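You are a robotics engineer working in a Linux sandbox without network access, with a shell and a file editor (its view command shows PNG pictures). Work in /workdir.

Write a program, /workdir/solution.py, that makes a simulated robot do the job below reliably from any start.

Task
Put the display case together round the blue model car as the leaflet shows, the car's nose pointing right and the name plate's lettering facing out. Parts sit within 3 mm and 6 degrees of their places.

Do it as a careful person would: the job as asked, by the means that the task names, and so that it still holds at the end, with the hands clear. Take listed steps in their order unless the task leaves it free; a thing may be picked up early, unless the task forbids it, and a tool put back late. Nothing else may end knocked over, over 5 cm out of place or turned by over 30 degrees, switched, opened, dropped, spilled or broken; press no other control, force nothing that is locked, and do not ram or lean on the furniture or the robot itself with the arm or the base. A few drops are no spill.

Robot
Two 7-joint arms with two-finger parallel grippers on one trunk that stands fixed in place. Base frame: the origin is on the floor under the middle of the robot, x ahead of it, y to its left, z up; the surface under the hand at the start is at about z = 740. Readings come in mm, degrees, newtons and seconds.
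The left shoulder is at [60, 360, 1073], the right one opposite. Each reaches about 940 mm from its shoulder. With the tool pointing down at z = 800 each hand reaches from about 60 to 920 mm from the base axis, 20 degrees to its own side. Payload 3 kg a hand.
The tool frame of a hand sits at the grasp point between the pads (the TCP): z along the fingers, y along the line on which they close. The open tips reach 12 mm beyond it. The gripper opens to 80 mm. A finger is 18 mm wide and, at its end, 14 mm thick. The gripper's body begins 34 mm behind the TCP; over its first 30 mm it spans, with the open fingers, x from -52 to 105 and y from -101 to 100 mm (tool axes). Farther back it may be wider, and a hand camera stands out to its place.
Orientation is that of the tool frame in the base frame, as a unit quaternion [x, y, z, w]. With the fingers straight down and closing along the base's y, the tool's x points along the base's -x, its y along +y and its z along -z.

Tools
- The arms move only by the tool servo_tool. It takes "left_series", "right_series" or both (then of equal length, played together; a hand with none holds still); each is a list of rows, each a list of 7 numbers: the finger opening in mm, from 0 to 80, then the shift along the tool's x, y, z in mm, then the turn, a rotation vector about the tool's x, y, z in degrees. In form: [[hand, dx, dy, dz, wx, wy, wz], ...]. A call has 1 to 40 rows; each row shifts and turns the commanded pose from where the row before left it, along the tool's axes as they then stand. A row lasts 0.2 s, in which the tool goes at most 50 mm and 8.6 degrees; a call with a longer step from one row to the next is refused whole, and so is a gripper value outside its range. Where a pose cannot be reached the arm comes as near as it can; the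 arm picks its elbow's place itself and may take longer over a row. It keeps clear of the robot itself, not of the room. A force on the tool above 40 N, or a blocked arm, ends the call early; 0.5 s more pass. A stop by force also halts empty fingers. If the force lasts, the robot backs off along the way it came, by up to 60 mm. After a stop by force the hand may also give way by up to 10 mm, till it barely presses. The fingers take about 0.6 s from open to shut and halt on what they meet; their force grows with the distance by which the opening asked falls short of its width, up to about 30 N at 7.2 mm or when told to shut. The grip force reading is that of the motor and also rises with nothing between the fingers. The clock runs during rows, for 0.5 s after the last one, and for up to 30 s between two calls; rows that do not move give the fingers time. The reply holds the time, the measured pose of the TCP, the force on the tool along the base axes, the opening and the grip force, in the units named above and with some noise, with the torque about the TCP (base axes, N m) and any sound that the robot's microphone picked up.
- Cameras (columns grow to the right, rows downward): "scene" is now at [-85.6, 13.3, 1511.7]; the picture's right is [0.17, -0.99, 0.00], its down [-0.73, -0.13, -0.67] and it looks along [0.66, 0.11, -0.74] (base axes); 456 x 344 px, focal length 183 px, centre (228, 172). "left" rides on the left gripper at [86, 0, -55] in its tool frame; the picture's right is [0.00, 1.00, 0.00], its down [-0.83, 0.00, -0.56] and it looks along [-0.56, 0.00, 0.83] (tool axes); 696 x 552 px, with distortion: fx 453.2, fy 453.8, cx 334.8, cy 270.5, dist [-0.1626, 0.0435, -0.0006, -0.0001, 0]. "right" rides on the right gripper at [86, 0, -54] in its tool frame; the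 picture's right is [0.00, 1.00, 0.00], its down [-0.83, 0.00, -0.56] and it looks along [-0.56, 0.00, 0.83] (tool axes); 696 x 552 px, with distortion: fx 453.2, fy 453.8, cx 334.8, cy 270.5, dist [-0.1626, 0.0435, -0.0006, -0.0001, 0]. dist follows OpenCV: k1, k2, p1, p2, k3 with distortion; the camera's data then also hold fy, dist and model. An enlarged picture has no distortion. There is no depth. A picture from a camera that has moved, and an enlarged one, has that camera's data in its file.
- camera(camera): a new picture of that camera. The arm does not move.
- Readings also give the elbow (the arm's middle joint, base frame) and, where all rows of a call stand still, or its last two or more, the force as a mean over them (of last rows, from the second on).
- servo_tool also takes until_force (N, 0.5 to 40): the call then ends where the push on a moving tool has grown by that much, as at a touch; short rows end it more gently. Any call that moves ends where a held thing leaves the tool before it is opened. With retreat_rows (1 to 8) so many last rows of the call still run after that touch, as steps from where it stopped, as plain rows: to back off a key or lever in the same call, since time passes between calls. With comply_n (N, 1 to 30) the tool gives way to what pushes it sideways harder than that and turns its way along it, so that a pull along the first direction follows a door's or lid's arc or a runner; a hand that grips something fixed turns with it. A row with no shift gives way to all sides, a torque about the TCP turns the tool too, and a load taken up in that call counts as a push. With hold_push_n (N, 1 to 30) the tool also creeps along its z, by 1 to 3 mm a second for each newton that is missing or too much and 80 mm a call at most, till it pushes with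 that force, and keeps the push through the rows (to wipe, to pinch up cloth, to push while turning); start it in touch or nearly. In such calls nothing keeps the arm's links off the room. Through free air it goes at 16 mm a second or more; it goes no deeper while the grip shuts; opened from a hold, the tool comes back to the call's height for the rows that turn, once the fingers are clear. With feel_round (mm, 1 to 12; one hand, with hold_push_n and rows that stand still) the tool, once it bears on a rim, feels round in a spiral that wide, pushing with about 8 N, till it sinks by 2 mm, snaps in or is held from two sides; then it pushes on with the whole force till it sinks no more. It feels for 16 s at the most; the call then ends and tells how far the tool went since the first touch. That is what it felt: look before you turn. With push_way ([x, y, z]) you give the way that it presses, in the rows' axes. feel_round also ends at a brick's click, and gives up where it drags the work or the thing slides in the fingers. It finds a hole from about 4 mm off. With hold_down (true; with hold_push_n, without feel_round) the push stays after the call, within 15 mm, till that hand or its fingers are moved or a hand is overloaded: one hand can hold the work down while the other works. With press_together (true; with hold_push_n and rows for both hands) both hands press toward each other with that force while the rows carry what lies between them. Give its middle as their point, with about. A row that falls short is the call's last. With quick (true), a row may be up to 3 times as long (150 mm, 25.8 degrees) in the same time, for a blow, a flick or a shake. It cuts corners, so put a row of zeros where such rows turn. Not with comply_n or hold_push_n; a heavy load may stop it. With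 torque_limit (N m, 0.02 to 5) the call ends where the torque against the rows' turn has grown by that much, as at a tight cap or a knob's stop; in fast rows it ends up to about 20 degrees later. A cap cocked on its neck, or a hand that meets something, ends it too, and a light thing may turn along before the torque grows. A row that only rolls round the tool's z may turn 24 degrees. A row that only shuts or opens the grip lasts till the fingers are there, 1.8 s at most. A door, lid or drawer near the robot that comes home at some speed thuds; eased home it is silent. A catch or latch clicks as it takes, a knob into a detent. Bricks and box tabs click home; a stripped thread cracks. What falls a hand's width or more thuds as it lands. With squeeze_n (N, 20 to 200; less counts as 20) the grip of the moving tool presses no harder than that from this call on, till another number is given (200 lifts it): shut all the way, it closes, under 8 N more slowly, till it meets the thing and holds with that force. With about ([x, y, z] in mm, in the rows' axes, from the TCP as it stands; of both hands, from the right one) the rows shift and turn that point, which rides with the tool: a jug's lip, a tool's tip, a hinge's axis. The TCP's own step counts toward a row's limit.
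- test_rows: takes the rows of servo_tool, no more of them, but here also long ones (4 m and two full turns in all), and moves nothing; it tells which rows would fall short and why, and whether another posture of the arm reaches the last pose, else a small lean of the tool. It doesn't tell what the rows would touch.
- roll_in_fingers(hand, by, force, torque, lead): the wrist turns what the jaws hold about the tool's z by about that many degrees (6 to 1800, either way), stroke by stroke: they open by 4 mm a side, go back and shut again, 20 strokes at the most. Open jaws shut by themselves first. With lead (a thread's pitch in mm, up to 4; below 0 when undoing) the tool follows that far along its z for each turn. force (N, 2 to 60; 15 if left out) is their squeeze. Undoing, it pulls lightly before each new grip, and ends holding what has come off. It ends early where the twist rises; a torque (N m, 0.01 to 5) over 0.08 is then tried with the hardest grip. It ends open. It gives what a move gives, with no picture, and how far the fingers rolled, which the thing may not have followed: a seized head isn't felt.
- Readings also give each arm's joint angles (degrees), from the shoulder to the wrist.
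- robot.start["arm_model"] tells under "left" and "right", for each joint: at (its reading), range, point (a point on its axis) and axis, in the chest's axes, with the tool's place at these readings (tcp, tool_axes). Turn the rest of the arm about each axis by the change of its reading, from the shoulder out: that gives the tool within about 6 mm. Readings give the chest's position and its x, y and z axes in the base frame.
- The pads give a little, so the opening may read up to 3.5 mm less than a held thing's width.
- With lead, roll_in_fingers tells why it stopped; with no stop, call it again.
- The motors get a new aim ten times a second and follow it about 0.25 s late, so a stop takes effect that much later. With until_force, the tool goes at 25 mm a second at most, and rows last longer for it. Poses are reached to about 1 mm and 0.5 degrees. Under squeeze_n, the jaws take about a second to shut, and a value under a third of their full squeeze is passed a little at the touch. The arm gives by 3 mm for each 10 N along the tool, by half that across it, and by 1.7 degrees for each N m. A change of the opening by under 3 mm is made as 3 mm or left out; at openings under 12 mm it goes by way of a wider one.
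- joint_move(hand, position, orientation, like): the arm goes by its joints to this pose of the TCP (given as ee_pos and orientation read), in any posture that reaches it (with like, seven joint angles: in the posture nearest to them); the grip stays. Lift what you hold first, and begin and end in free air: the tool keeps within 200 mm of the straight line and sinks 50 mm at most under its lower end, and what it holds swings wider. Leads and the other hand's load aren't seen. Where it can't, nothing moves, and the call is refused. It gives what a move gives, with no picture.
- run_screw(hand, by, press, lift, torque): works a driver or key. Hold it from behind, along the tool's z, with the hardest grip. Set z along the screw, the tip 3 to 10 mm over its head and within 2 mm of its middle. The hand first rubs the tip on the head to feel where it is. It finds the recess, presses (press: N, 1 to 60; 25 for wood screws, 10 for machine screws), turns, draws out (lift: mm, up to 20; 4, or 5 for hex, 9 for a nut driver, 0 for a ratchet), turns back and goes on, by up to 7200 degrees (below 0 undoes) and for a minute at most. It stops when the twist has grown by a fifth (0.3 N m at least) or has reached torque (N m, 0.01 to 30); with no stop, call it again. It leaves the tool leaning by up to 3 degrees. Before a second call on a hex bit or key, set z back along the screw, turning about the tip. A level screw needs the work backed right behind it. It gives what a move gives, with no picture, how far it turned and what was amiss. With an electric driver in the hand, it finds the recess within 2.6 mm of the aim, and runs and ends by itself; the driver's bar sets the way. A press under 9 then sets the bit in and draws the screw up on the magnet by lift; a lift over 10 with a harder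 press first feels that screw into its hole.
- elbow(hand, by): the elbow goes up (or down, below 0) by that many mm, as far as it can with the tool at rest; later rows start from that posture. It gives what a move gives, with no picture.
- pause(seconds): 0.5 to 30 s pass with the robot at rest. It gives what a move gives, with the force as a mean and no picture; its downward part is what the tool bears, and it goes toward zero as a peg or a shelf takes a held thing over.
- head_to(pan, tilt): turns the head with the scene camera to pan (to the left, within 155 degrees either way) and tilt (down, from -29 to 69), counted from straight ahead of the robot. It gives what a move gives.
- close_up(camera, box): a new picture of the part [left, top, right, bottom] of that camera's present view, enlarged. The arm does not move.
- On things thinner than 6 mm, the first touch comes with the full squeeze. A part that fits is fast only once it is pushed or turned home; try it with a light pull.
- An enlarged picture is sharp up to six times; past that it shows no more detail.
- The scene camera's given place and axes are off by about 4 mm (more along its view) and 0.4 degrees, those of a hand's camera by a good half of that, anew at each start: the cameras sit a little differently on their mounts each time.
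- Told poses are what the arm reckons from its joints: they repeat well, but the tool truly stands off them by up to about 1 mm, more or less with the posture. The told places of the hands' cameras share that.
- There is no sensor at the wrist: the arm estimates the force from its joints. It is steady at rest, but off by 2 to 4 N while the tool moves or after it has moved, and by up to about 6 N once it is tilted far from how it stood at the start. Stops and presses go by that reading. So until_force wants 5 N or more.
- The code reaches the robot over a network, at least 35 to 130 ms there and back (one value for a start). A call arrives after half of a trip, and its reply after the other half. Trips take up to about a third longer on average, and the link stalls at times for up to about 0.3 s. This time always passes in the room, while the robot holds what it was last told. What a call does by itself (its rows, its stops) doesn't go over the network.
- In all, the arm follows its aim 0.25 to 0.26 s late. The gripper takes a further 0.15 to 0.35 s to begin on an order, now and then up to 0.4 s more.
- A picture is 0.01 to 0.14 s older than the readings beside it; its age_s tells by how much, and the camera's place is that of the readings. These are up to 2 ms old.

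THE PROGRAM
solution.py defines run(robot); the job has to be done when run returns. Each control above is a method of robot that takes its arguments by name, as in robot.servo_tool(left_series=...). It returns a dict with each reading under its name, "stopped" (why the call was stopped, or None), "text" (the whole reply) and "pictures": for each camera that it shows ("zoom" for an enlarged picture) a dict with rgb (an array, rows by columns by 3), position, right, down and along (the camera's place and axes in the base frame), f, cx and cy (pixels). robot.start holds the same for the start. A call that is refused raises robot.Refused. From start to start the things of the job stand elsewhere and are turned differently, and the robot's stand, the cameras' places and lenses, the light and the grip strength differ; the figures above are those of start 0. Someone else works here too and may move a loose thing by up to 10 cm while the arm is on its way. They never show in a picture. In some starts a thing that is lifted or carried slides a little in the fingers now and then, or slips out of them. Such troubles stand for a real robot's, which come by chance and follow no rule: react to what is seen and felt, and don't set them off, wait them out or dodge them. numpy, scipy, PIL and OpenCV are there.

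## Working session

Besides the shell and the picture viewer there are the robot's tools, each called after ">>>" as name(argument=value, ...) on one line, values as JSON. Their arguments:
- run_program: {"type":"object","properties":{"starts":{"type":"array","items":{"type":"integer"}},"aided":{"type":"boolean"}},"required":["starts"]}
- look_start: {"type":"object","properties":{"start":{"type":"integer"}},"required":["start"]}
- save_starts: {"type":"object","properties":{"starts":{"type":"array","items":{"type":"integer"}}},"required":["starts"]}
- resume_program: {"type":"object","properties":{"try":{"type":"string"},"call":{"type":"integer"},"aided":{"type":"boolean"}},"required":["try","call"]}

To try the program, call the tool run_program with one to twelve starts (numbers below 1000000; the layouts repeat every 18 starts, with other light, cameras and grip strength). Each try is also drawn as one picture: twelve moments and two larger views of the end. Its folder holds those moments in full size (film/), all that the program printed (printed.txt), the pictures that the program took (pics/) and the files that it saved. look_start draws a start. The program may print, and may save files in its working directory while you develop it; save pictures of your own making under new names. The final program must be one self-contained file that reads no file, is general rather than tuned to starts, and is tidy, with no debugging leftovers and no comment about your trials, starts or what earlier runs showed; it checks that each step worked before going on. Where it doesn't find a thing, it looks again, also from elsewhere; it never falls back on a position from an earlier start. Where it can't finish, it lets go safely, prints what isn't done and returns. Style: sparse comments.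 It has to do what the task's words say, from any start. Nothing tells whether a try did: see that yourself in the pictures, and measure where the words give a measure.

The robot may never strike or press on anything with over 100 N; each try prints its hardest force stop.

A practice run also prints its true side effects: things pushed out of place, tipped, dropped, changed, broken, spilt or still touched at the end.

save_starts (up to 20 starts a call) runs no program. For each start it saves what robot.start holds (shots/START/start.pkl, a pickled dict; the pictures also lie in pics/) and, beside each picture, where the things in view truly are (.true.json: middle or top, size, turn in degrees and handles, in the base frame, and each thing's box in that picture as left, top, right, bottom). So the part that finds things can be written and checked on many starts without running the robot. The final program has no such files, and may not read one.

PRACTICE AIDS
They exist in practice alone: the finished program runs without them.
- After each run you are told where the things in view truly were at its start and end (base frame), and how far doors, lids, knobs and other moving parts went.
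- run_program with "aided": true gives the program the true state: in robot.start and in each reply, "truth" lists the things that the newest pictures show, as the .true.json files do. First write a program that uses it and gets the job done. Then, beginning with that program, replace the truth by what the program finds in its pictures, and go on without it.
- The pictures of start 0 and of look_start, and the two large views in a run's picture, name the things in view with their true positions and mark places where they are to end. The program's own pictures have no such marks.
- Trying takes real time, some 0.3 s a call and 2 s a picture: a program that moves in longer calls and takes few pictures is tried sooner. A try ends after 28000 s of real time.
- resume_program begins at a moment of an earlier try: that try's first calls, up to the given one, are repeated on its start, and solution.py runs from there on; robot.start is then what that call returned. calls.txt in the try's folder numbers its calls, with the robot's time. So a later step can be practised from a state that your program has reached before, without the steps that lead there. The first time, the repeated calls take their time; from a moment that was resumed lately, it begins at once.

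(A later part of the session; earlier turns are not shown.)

View /workdir/tmp/m0.png

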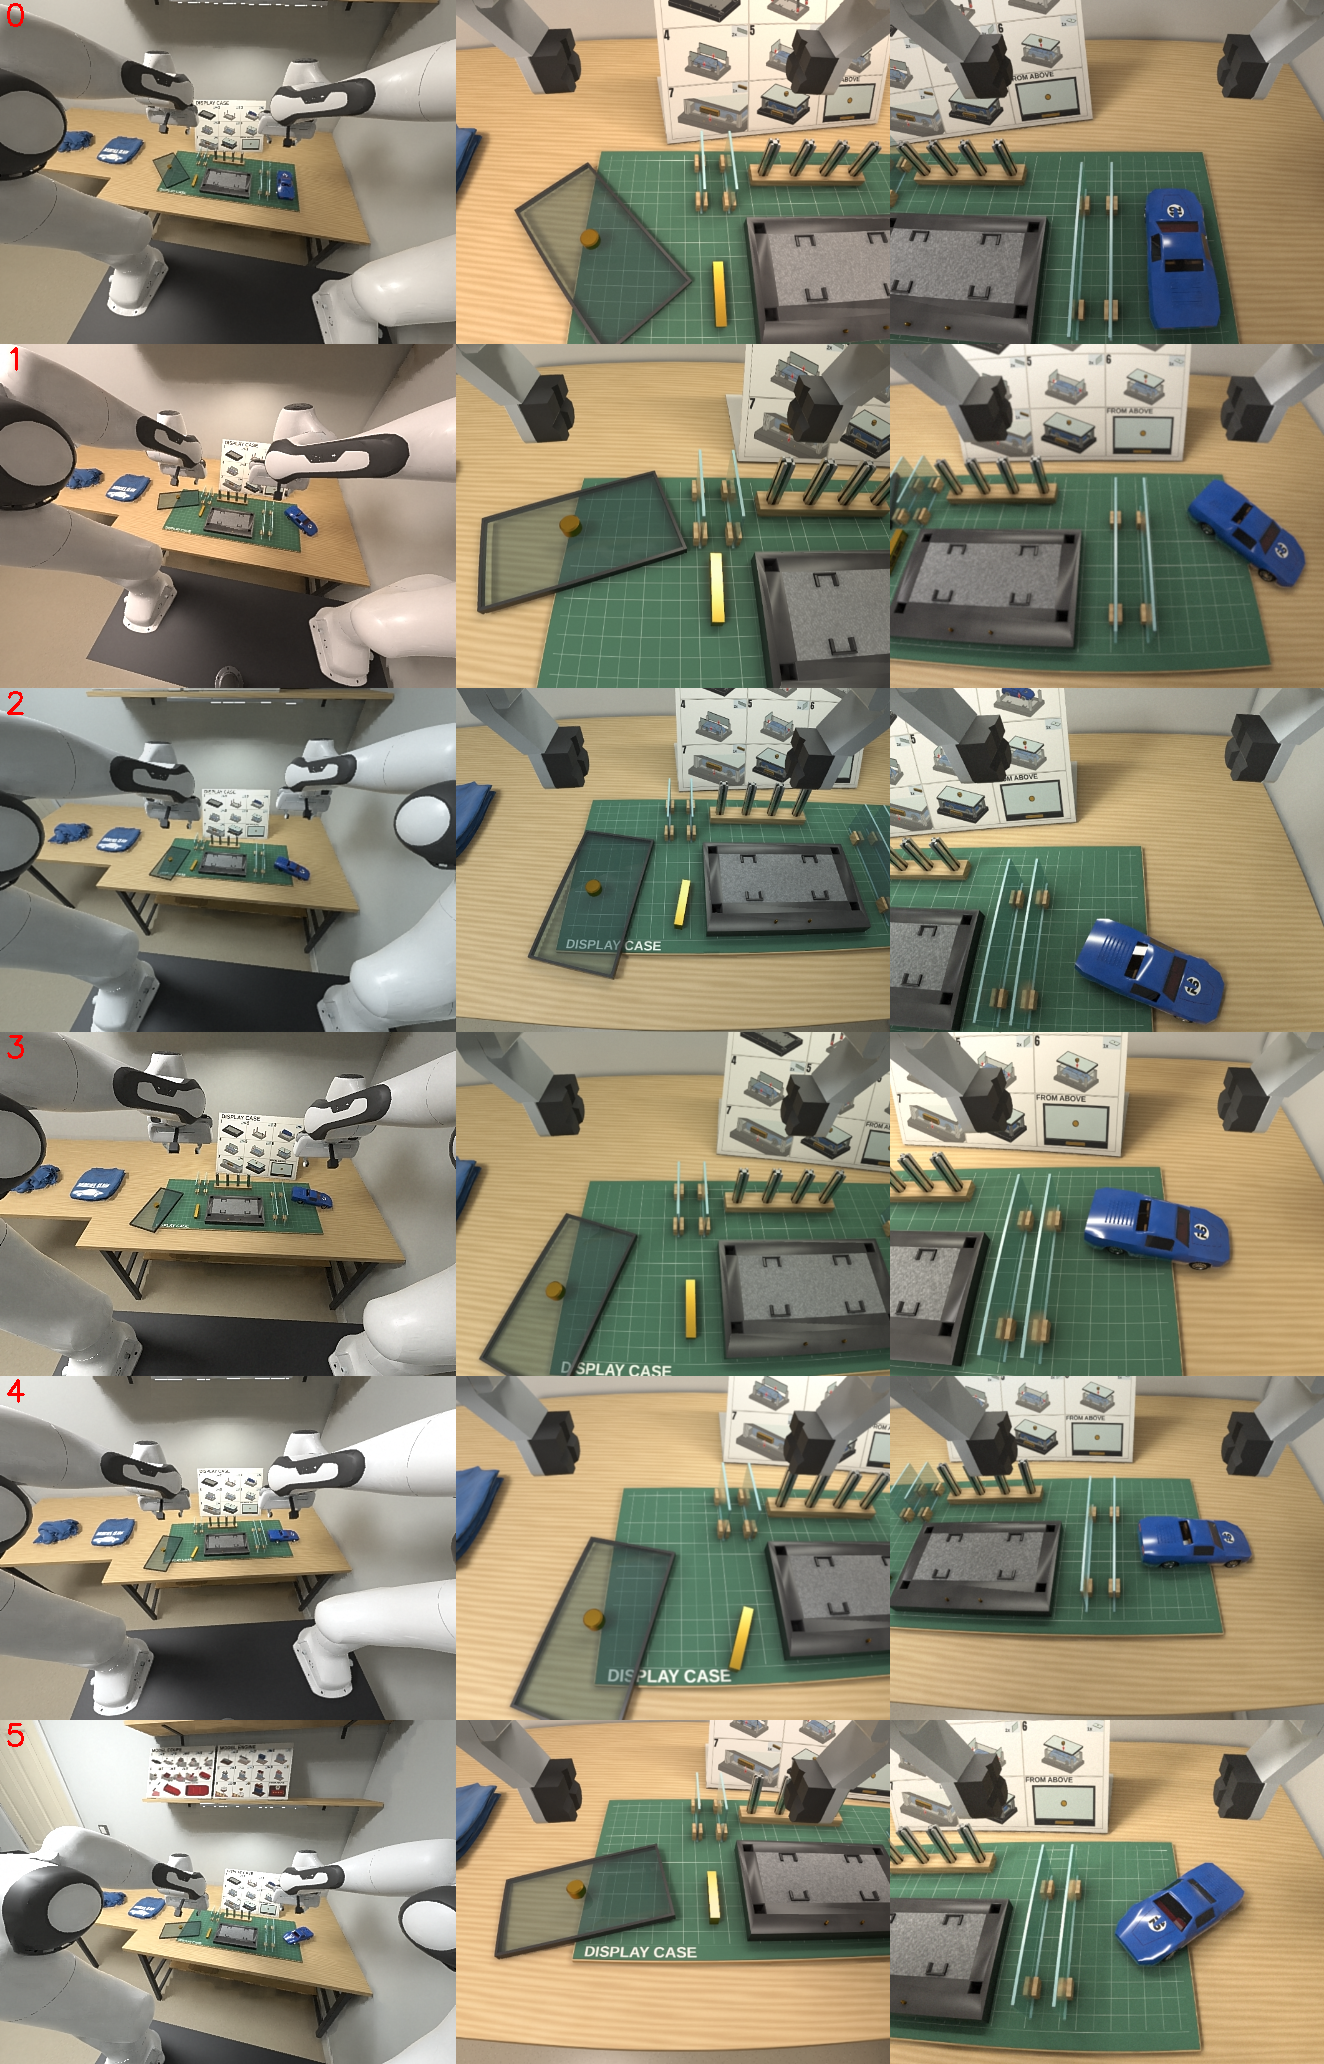

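View /workdir/tmp/m1.png

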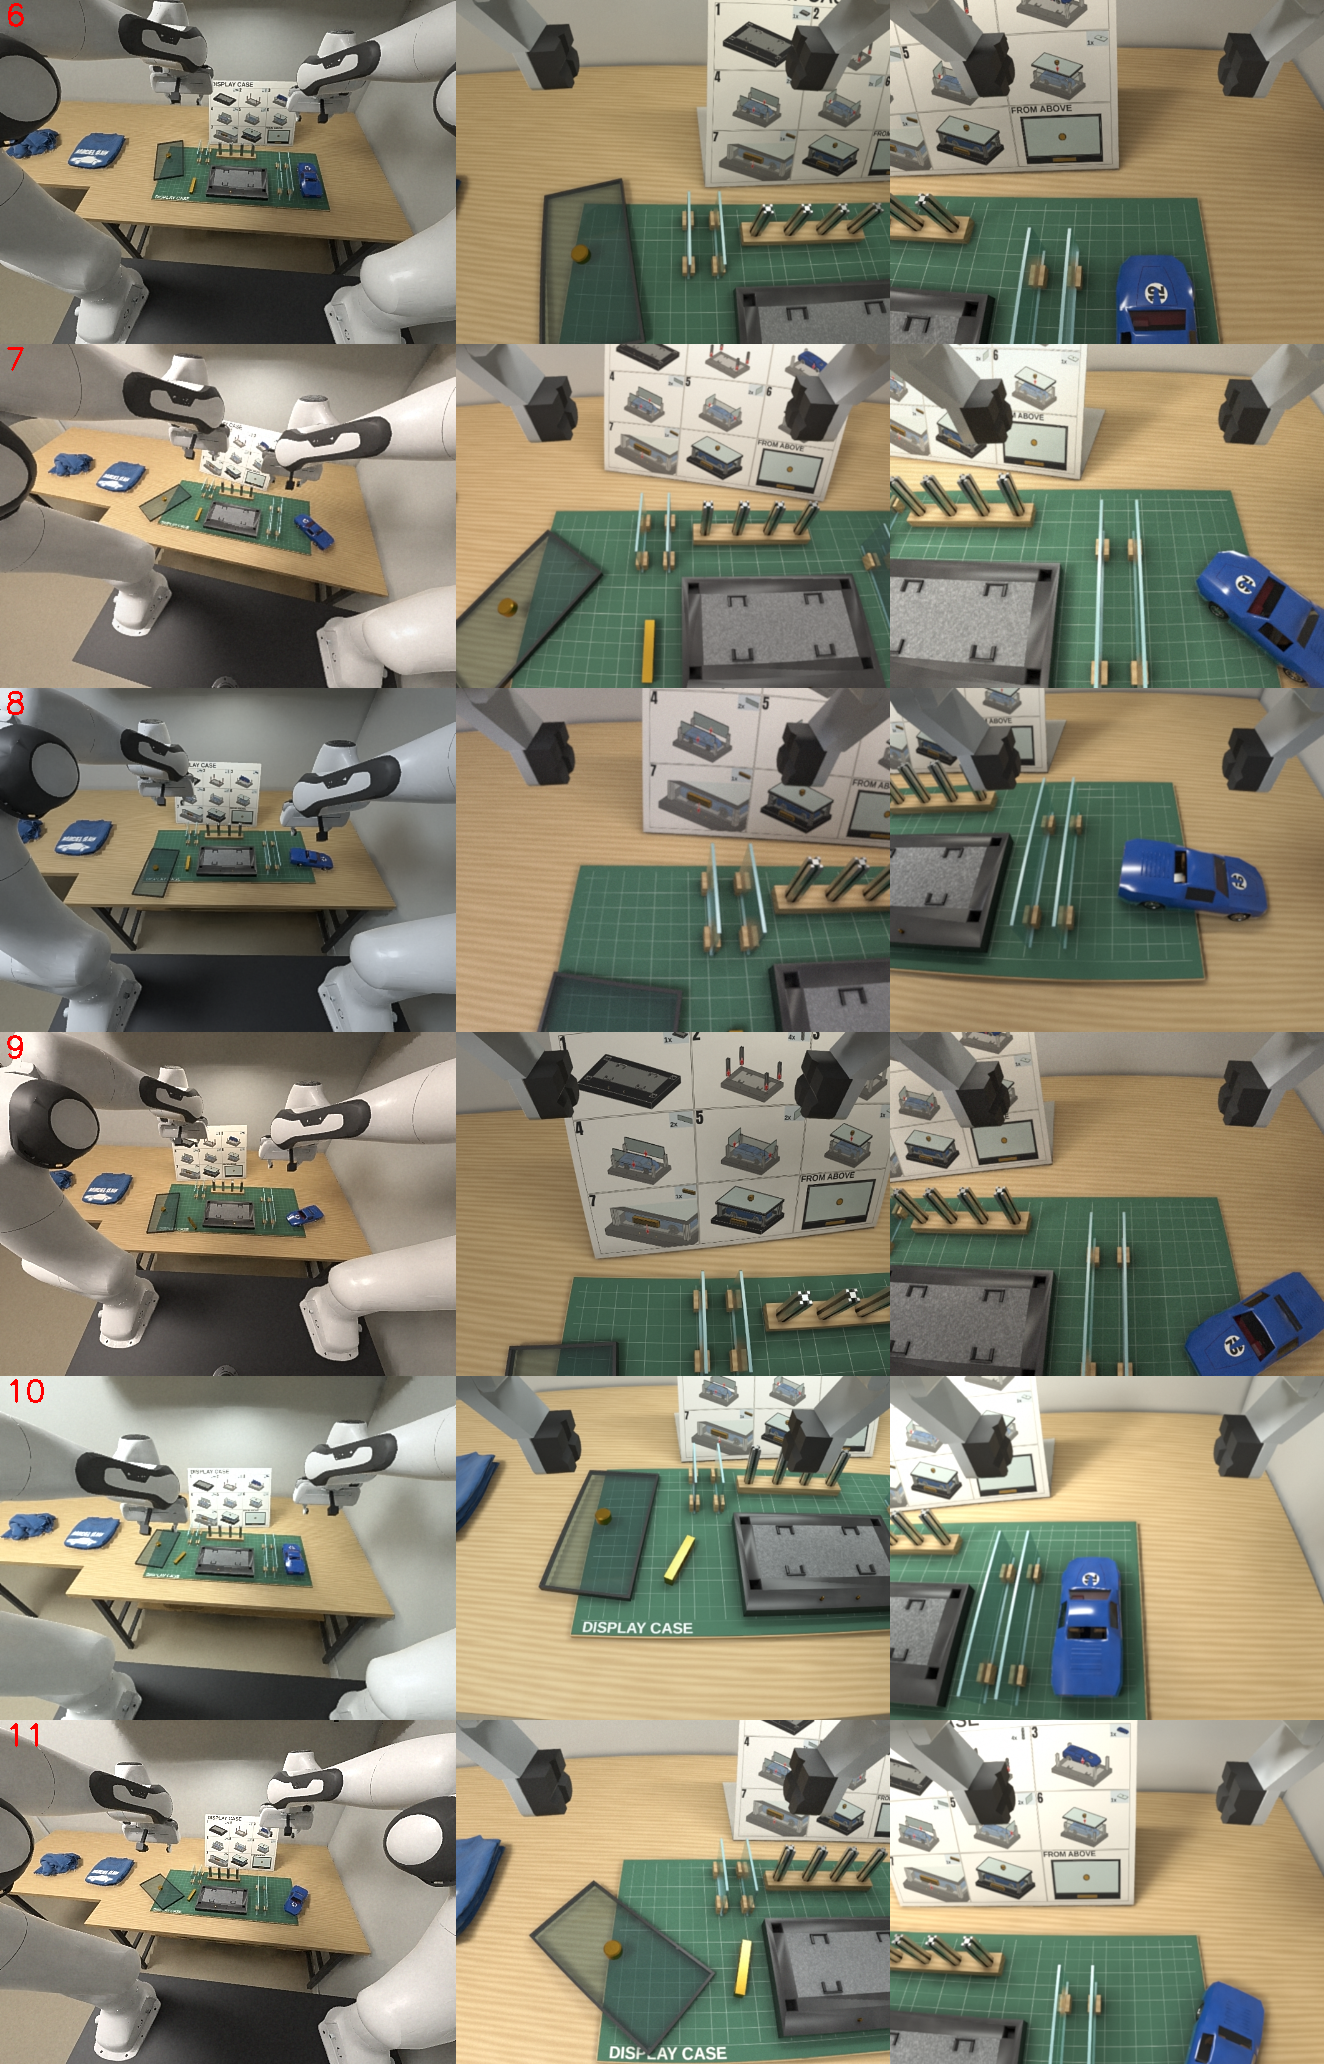

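View /workdir/tmp/m2.png

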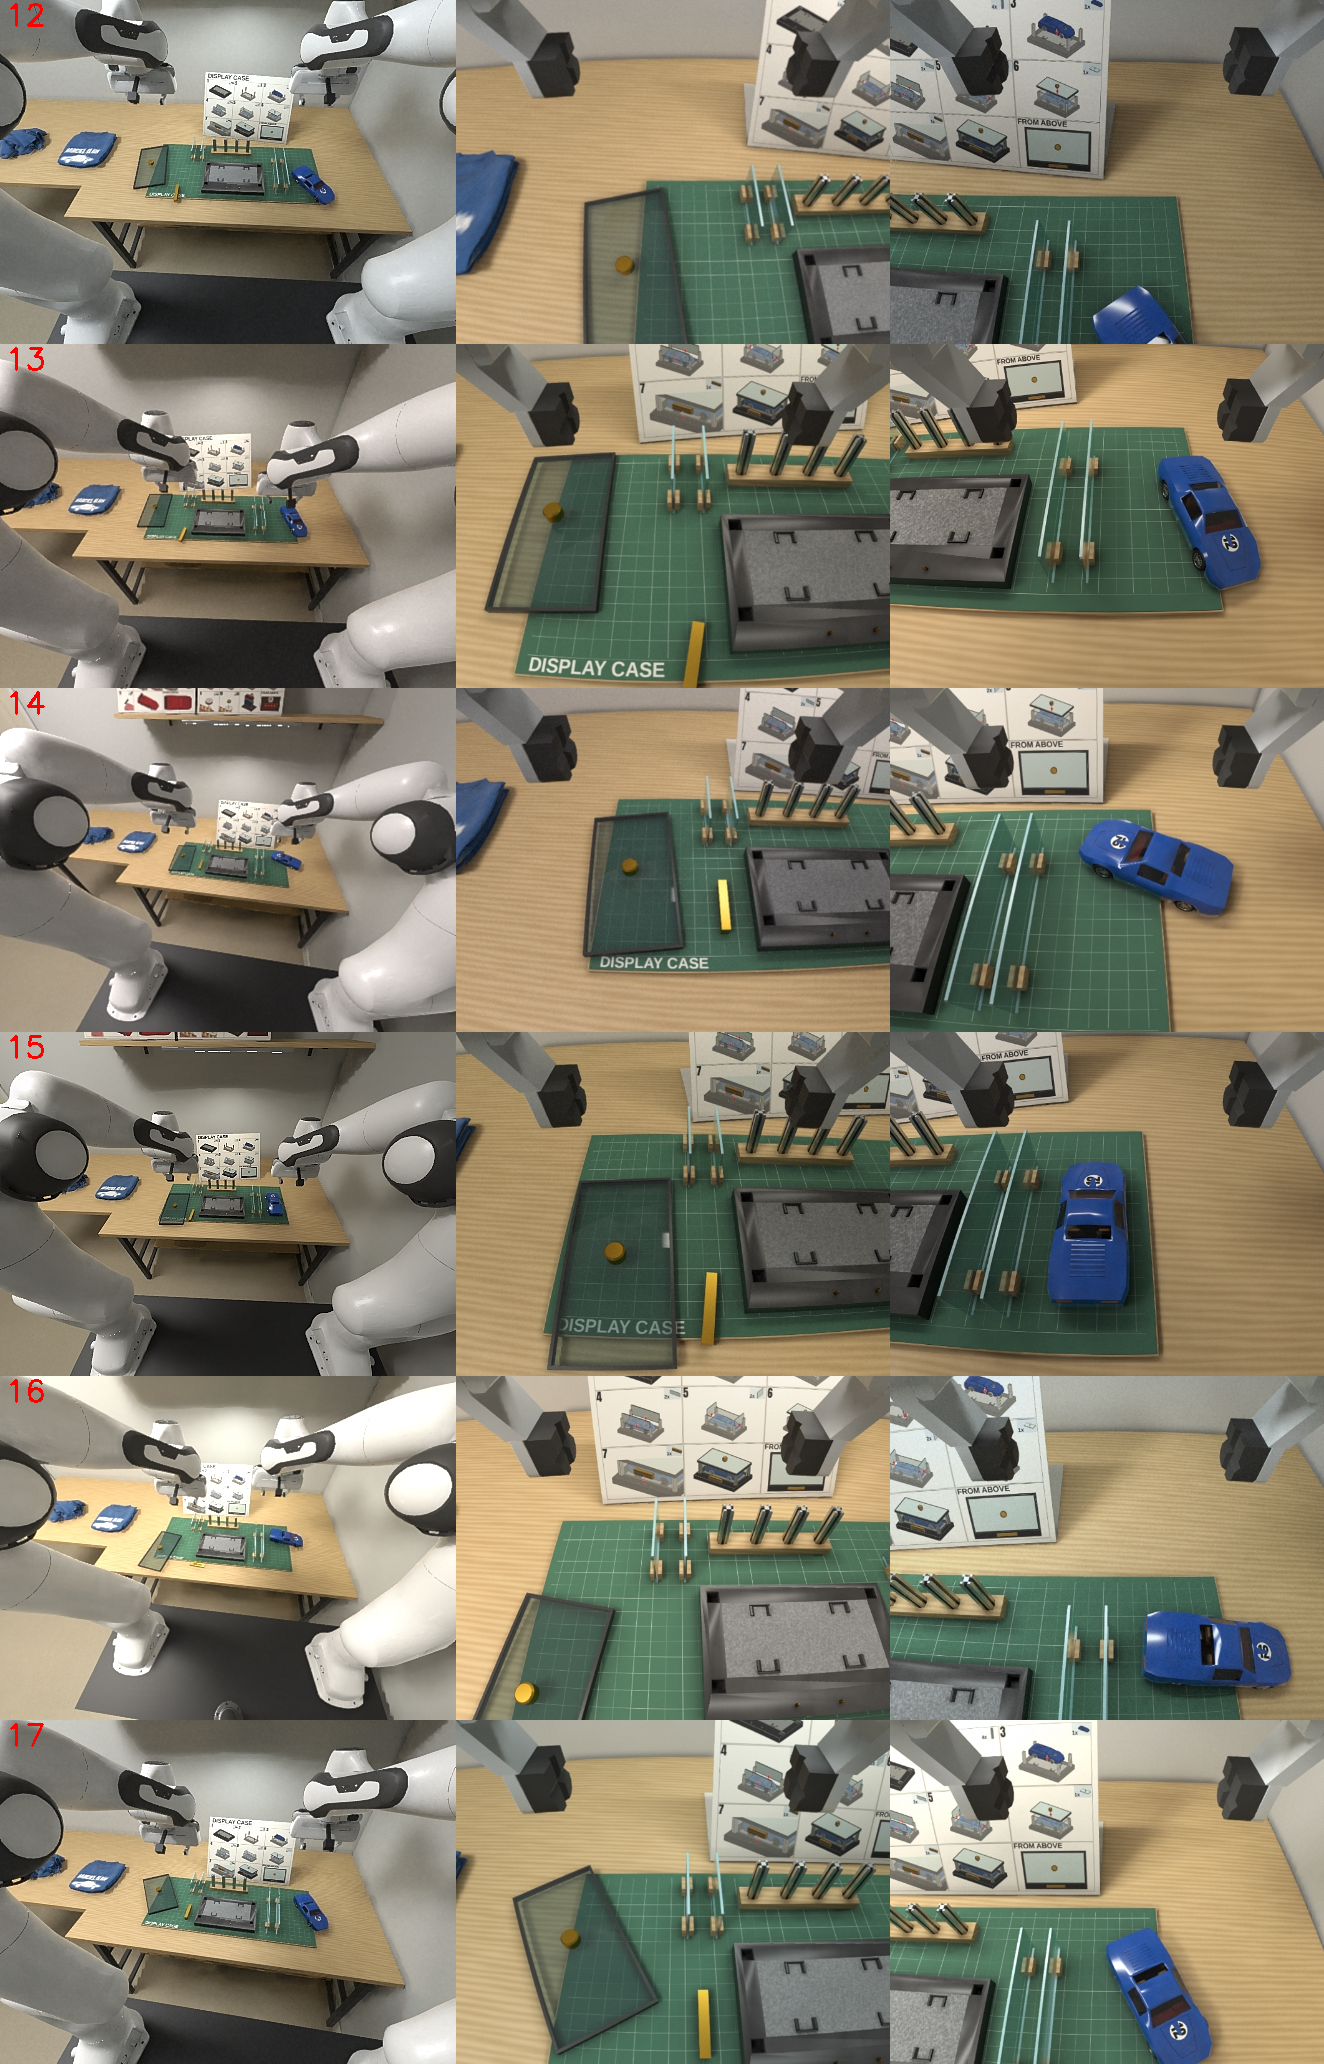

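```bash
cd /workdir; cat > solution.py <<'E'
import numpy as np, cv2, pickle, time
from scipy.spatial.transform import Rotation as Rot

DOWN = Rot.from_quat([0,1,0,0])
def down(yaw=0, pitch=0):
    return Rot.from_euler('z', yaw, degrees=True)*Rot.from_euler('y', pitch, degrees=True)*DOWN

class Bot:
    def __init__(s, robot):
        s.r=robot; s.last=robot.start; s.grip={'left':80,'right':80}
    def pose(s,h):
        return np.array(s.last[h+'_ee_pos'],float), Rot.from_quat(s.last[h+'_orientation'])
    def move(s,h,p,R,**kw):
        p0,R0=s.pose(h); p=np.array(p,float)
        rv=(R0.inv()*R).as_rotvec()
        n=int(max(1,np.ceil(np.linalg.norm(p-p0)/35),np.ceil(np.degrees(np.linalg.norm(rv))/8)))
        rows=[]
        for i in range(n):
            Ri=R0*Rot.from_rotvec(rv*i/n)
            rows.append([s.grip[h],*Ri.inv().apply((p-p0)/n),*np.degrees(rv/n)])
        rows=[[float(x) for x in r] for r in rows]
        s.last=s.r.servo_tool(**{h+'_series':rows},**kw)
        p1,R1=s.pose(h)
        print('move',h,p,'->',p1,np.round(np.degrees((R.inv()*R1).as_rotvec()),2),s.last['stopped'],s.last['time'],list(s.last.get('pictures',{}).keys()), s.last[h+'_joint angles'])
    def shot(s,c,name,box=None):
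        r=s.r.camera(camera=c) if box is None else s.r.close_up(camera=c,box=box)
        pic=r['pictures']['zoom' if box else c]
        print(name,{k:(v.shape if k=='rgb' else v) for k,v in pic.items()})
        pickle.dump(pic,open(name+'.pkl','wb'))
        return r

def run(robot):
    b=Bot(robot)
    r=b.shot('scene','leaf_scene',[185,90,275,158]); print(r['text']); print(r.keys())
    b.move('right',[505,-250,1100],down())
    b.move('left',[560,110,1050],down(0,-40))
    print(b.last['text'])
    b.shot('left','leaf')
    b.shot('left','leaf_a',[100,100,600,500])
    b.move('left',[507,115,950],down())
    b.shot('left','pl1')
    b.move('left',[560,115,900],down(0,34))
    b.shot('left','pl2')
    b.move('left',[470,115,850],down(0,-10))
    b.shot('left','pl3')
    b.move('left',[640,130,900],down(0,0))
    b.shot('left','po1')
    b.move('left',[490,283,850],down(0,0))
    b.shot('left','np1')
    b.move('left',[490,330,850],down(-90,0))
    b.shot('left','np2')
    b.move('left',[490,240,850],down(0,0))
    b.move('left',[490,240,850],down(80,0))
    b.shot('left','np3')
    b.move('left',[540,440,900],down(0,0))
    b.shot('left','lid1')
    b.move('right',[540,-185,900],down(0,0))
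    b.shot('right','car1')
    b.move('right',[540,-240,870],down(90,0))
    b.shot('right','car2')
E
```

```text
(no output)
```

>>> run_program(starts=[0], aided=true)

```text
start 0: the program ran to its end; ended at 31 s after 26 calls; force stops 0; side effects: none; picture: runs/003_start0/film.png
truly, at the start (base frame, mm): slotted corner post middle [665.0, 205.0, 793.0], turned -90.0 degrees; slotted corner post middle [665.0, 155.0, 793.0], turned -90.0 degrees; slotted corner post middle [665.0, 105.0, 793.0], turned -90.0 degrees; slotted corner post middle [665.0, 55.0, 793.0], turned -90.0 degrees; blue model car middle [541.0, -185.0, 774.0], turned 0.0 degrees; long clear pane middle [540.0, -60.0, 784.0], turned 0.0 degrees; long clear pane middle [540.0, -100.0, 784.0], turned 0.0 degrees; short clear pane middle [652.0, 300.0, 784.0], turned 0.0 degrees; short clear pane middle [652.0, 260.0, 784.0], turned 0.0 degrees; clear case lid middle [553.0, 445.0, 766.0], turned -138.0 degrees; name plate middle [490.0, 283.0, 759.0], turned 0.0 degrees; case plinth middle [507.0, 115.0, 765.0], turned -90.0 degrees; display case project board middle [560.0, 105.0, 754.0], turned -90.0 degrees
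truly, at the end (base frame, mm): slotted corner post middle [665.0, 205.0, 793.0], turned -90.0 degrees; slotted corner post middle [665.0, 155.0, 793.0], turned -90.0 degrees; slotted corner post middle [665.0, 105.0, 793.0], turned -90.0 degrees; slotted corner post middle [665.0, 55.0, 793.0], turned -90.0 degrees; blue model car middle [541.0, -185.0, 774.0], turned 0.0 degrees; long clear pane middle [540.0, -60.0, 784.0], turned 0.0 degrees; long clear pane middle [540.0, -100.0, 784.0], turned 0.0 degrees; short clear pane middle [652.0, 300.0, 784.0], turned 0.0 degrees; short clear pane middle [652.0, 260.0, 784.0], turned 0.0 degrees; clear case lid middle [553.0, 445.0, 766.0], turned -138.0 degrees; name plate middle [490.0, 283.0, 759.0], turned 0.0 degrees; case plinth middle [507.0, 115.0, 765.0], turned -90.0 degrees; display case project board middle [560.0, 105.0, 754.0], turned -90.0 degrees; folded blue t-shirt middle [660.0, 803.0, 771.0], turned -89.0 degrees; folded blue t-shirt middle [663.0, 807.0, 750.0], turned -91.0 degrees; display case leaflet middle [864.0, 160.0, 873.0], turned -81.0 degrees
 {'position': array([489.2, 416. , 903.9]), 'right': array([ 1.    , -0.001 , -0.0023]), 'down': array([ 4.000e-04, -8.278e-01,  5.610e-01]), 'along': array([-0.0024, -0.561 , -0.8278]), 'f': 453.2, 'cx': 334.8, 'cy': 270.5, 'fy': 453.8, 'dist': array([-1.626e-01,  4.350e-02, -6.000e-04, -1.000e-04,  0.000e+00]), 'model': 'radial', 'age_s': 0.022, 'rgb': (552, 696, 3)}
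move left [490. 240. 850.] -> [491.  239.5 851. ] [-0.23  0.11 -0.57] None 19.8 [] [-13.5, 9.3, 27.5, 147.3, -10.5, 25.0, 23.8]
move left [490. 240. 850.] -> [490.2 240.3 850.4] [0.01 0.16 0.14] None 22.4 [] [-2.1, 8.5, 16.7, 147.7, -5.5, 24.3, 99.3]
np3 {'position': array([474.1, 156.2, 905. ]), 'right': array([-9.838e-01,  1.794e-01,  4.000e-04]), 'down': array([0.149 , 0.8153, 0.5595]), 'along': array([ 0.1   ,  0.5505, -0.8288]), 'f': 453.2, 'cx': 334.8, 'cy': 270.5, 'fy': 453.8, 'dist': array([-1.626e-01,  4.350e-02, -6.000e-04, -1.000e-04,  0.000e+00]), 'model': 'radial', 'age_s': 0.015, 'rgb': (552, 696, 3)}
move left [540. 440. 900.] -> [540.3 439.4 899.5] [0.11 0.   0.34] None 25.1 [] [-22.7, 6.2, 13.1, 139.9, -2.3, 34.1, -8.2]
lid1 {'position': array([453.6, 440.5, 953.8]), 'right': array([ 0.0084,  1.    , -0.0022]), 'down': array([ 0.8259, -0.0056,  0.5638]), 'along': array([ 0.5637, -0.0066, -0.8259]), 'f': 453.2, 'cx': 334.8, 'cy': 270.5, 'fy': 453.8, 'dist': array([-1.626e-01,  4.350e-02, -6.000e-04, -1.000e-04,  0.000e+00]), 'model': 'radial', 'age_s': 0.028, 'rgb': (552, 696, 3)}
move right [ 540. -185.  900.] -> [ 539.9 -184.9  900.2] [ 0.    0.   -0.11] None 27.3 [] [19.8, 9.3, 0.2, 135.1, -0.1, 35.6, 20.1]
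car1 {'position': array([ 453.7, -183.7,  956.2]), 'right': array([-6.0e-04,  1.0e+00, -1.3e-03]), 'down': array([0.8273, 0.0012, 0.5618]), 'along': array([ 5.618e-01, -7.000e-04, -8.273e-01]), 'f': 453.2, 'cx': 334.8, 'cy': 270.5, 'fy': 453.8, 'dist': array([-1.626e-01,  4.350e-02, -6.000e-04, -1.000e-04,  0.000e+00]), 'model': 'radial', 'age_s': 0.023, 'rgb': (552, 696, 3)}
move right [ 540. -240.  870.] -> [ 540.  -239.9  870.2] [ 0.08 -0.08  0.16] None 30.4 [] [6.0, 11.2, 7.8, 138.6, -3.0, 30.2, -73.6]
car2 {'position': array([ 539.2, -324.5,  925.6]), 'right': array([-1.0e+00,  5.4e-03, -4.0e-04]), 'down': array([0.0043, 0.8273, 0.5618]), 'along': array([ 0.0034,  0.5618, -0.8273]), 'f': 453.2, 'cx': 334.8, 'cy': 270.5, 'fy': 453.8, 'dist': array([-1.626e-01,  4.350e-02, -6.000e-04, -1.000e-04,  0.000e+00]), 'model': 'radial', 'age_s': 0.045, 'rgb': (552, 696, 3)}
```

```bash
cd /workdir/runs/003_start0; ls . pics film; head -c 5000 printed.txt; cat calls.txt | head -5
```

```text
.:
calls.txt
car1.pkl
car2.pkl
film
film.png
leaf.pkl
leaf_a.pkl
leaf_scene.pkl
lid1.pkl
np1.pkl
np2.pkl
np3.pkl
pics
pl1.pkl
pl2.pkl
pl3.pkl
po1.pkl
printed.txt
solution.py

film:
00_0s.png
01_6s.png
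02_6s.png
03_11s.png
04_11s.png
05_17s.png
06_17s.png
07_22s.png
08_22s.png
09_30s.png
10_30s.png
11_31s.png

pics:
000_left.json
000_left.png
000_right.json
000_right.png
000_scene.json
000_scene.png
001_zoom.json
001_zoom.png
004_left.json
004_left.png
005_zoom.json
005_zoom.png
008_left.json
008_left.png
010_left.json
010_left.png
012_left.json
012_left.png
015_left.json
015_left.png
017_left.json
017_left.png
020_left.json
020_left.png
024_left.json
024_left.png
026_left.json
026_left.png
028_right.json
028_right.png
031_right.json
031_right.png
leaf_scene {'position': array([ -85.6,   13.4, 1511.7]), 'right': array([ 0.1676, -0.9858,  0.    ]), 'down': array([-0.7342, -0.1249, -0.6674]), 'along': array([ 0.6579,  0.1119, -0.7447]), 'f': 926.6, 'cx': 217.9, 'cy': 414.8, 'age_s': 0.034, 'rgb': (344, 456, 3)}
5.06 times; it has an f, cx and cy of its own
dict_keys(['stopped', 'text', '5.06 times; it has an f, cx and cy of its own', 'truth', 'pictures'])
move right [ 505. -250. 1100.] -> [ 504.5 -250.6 1100.4] [-0.11  0.   -0.11] None 1.7 [] [17.5, -16.8, -3.5, 132.5, -1.0, 64.2, 14.5]
move left [ 560.  110. 1050.] -> [ 559.2  109.7 1049.7] [ 0.4  -0.13  0.1 ] None 3.8 [] [-17.1, -8.3, 41.5, 140.1, -49.2, 14.0, 70.6]
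time: 3.8
left_ee_pos: [559.2, 109.7, 1049.7]
left_orientation: [0.002, 0.939, -0.003, 0.343]
left_ft_force: [-2.0, 2.9, -0.3]
left_torque: [0.0, -0.05, -0.04]
left_width: 79.9
left_gripper_force: 0.1
left_joint angles: [-17.1, -8.3, 41.5, 140.1, -49.2, 14.0, 70.6]
left_elbow: [91.2, 311.9, 1395.1]
right_ee_pos: [504.7, -250.1, 1100.2]
right_orientation: [-0.001, 1.0, 0.0, 0.0]
right_ft_force: [-1.7, 0.0, 0.0]
right_torque: [0.01, -0.18, 0.06]
right_width: 79.9
right_gripper_force: 0.0
right_joint angles: [17.5, -16.7, -3.4, 132.4, -1.1, 64.3, 14.7]
right_elbow: [50.1, -367.9, 1398.9]
left joints allow a turn about the tool's z of: [280.0, -130.0]
chest position: [-0.1, 0.1, 1073.0]
chest axes: [[1.0, -0.0001, 0.0], [0.0001, 1.0, 0.0], [0.0, 0.0, 1.0]]
head pan, tilt: [9.6, 48.1]
leaf {'position': array([ 457.9,  110.8, 1036.2]), 'right': array([ 0.0062,  1.    , -0.0042]), 'down': array([0.271 , 0.0024, 0.9626]), 'along': array([ 0.9626, -0.007 , -0.2709]), 'f': 453.2, 'cx': 334.8, 'cy': 270.5, 'fy': 453.8, 'dist': array([-1.626e-01,  4.350e-02, -6.000e-04, -1.000e-04,  0.000e+00]), 'model': 'radial', 'age_s': 0.036, 'rgb': (552, 696, 3)}
leaf_a {'position': array([ 458. ,  110.8, 1036.1]), 'right': array([ 0.0065,  1.    , -0.0042]), 'down': array([0.2712, 0.0023, 0.9626]), 'along': array([ 0.9625, -0.0074, -0.2711]), 'f': 567.5, 'cx': 324.8, 'cy': 231.0, 'age_s': 0.046, 'rgb': (549, 696, 3)}
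move left [507. 115. 950.] -> [507.1 115.4 950.4] [-0.34  0.11 -0.11] None 5.9 [] [-5.7, 4.2, 34.5, 133.7, -3.9, 43.2, 31.7]
pl1 {'position': array([ 421.3,  114.9, 1004.9]), 'right': array([-0.0014,  1.    ,  0.0065]), 'down': array([ 0.8281, -0.0025,  0.5605]), 'along': array([ 0.5605,  0.0062, -0.8281]), 'f': 453.2, 'cx': 334.8, 'cy': 270.5, 'fy': 453.8, 'dist': array([-1.626e-01,  4.350e-02, -6.000e-04, -1.000e-04,  0.000e+00]), 'model': 'radial', 'age_s': 0.038, 'rgb': (552, 696, 3)}
move left [560. 115. 900.] -> [560.3 114.9 899.9] [ 0.03  0.08 -0.11] None 7.6 [] [-3.3, 36.1, 29.9, 96.9, -2.7, 82.3, 27.7]
pl2 {'position': array([519.6, 114.6, 992.3]), 'right': array([2.e-04, 1.e+00, 2.e-03]), 'down': array([ 1.0e+00, -2.0e-04,  1.8e-03]), 'along': array([ 0.0018,  0.002 , -1.    ]), 'f': 453.2, 'cx': 334.8, 'cy': 270.5, 'fy': 453.8, 'dist': array([-1.626e-01,  4.350e-02, -6.000e-04, -1.000e-04,  0.000e+00]), 'model': 'radial', 'age_s': 0.02, 'rgb': (552, 696, 3)}
move left [470. 115. 850.] -> [469.5 115.1 849.7] [ 0.22 -0.55 -0.13] None 9.5 [] [8.0, 12.0, 19.5, 145.9, -33.1, 15.6, 58.2]
pl3 {'position': array([375.2, 115.1, 888. ]), 'right': array([ 0.0019,  1.    , -0.0055]), 'down': array([0.7119, 0.0025, 0.7023]), 'along': array([ 0.7023, -0.0053, -0.7119]), 'f': 453.2, 'cx': 334.8, 'cy': 270.5, 'fy': 453.8, 'dist': array([-1.626e-01,  4.350e-02, -6.000e-04, -1.000e-04,  0.000e+00]), 'model': 'radial', 'age_s': 0.036, 'rgb': (552, 696, 3)}
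move left [640. 130. 900.] -> [641.1 129.7 898.7] [-0.46  0.57  0.  ] None 11.4 [] [-2.4, 28.3, 25.8, 109.3, -16.7, 46.8, 32.4]
po1 {'position': array([555.7, 130. , 953.8]), 'right': array([0.0014, 1.    , 0.0064]), 'down': array([ 0.832 , -0.0047,  0.5548]), 'along': array([ 0.5548,  0.0046, -0.832 ]), 'f': 453.2, 'cx': 334.8, 'cy': 270.5, 'fy': 453.8, 'dist': array([-1.626e-01,  4.350e-02, -6.000e-04, -1.000e-04,  0.000e+00]), 'model': 'radial', 'age_s': 0.018, 'rgb': (552, 696, 3)}
move left [490. 283. 850.] -> [489.9 282.3 849.1] [ 0.46 -0.23  0.11] None 13.6 [] [-17.3, 8.0, 26.0, 149.6, -7.7, 23.0, 15.4]
np1 {'position': array([403.3, 283.2, 903.1]), 'right': array([ 0.0022,  1.    , -0.0086]), 'down': array([0.8256, 0.0031, 0.5643]), 'along': array([ 0.5643, -0.0082, -0.8254]), 'f': 453.2, 'cx': 334.8, 'cy': 270.5, 'fy': 453.8, 'dist': array([-1.626e-01,  4.350e-02, -6.000e-04, -1.000e-04,  0.000e+00]), 'model': 'radial', 'age_s': 0.033, 'rgb': (552, 696, 3)}
move left [490. 330. 850.] -> [489.9 330.2 849.4] [0.08 0.08 0.16] None 16.7 [] [-31.4, 7.8, 33.4, 150.4, -11.1, 23.6, -78.1]
np2 {'position': array([489.2, 416. , 903.9]), 'right': array([ 1.    , -0.001 , -0.0023]), 'down': array([ 4.000e-04, -8.278e-01,  5.610e-01]), 'along': array([-0.0024, -0.561 , -0.8278]), 'f': 453.2, 'cx': 334.8, 'cy': 270.5, 'fy': 453.8, 'dist': array([-1.626e-01,  4.350e-02, -6.000e-04, -1.000e-04,  0.000e+00]), 'm1 0.1 s close_up
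2 1.7 s servo_tool
3 3.8 s servo_tool
4 3.9 s camera
5 4.0 s close_up
```

```bash
cd /workdir; cat > v.py <<'E'
import sys,cv2,numpy as np,pickle,os
# usage: v.py out cols scale files...
out,cols,sc=sys.argv[1],int(sys.argv[2]),float(sys.argv[3])
ims=[]
for f in sys.argv[4:]:
    im=pickle.load(open(f,'rb'))['rgb'][...,::-1] if f.endswith('pkl') else cv2.imread(f)
    if not os.environ.get('NOFLIP'): im=im[::-1,::-1]
    im=cv2.resize(np.ascontiguousarray(im),(int(696*sc),int(552*sc)),interpolation=cv2.INTER_CUBIC if sc>1 else cv2.INTER_AREA)
    cv2.putText(im,os.path.basename(f)[:-4],(4,16),0,0.5,(0,0,255),1)
    ims.append(im)
while len(ims)%cols: ims.append(np.zeros_like(ims[0]))
cv2.imwrite(out,np.vstack([np.hstack(ims[i:i+cols]) for i in range(0,len(ims),cols)]))
E
R=runs/003_start0; python3 v.py tmp/a.png 1 1.8 $R/leaf_a.pkl; python3 v.py tmp/b.png 2 1 $R/{pl1,pl2,pl3,po1}.pkl; python3 v.py tmp/c.png 2 1 $R/{np1,np2,np3,lid1,car1,car2}.pkl
```

```text
(no output)
```

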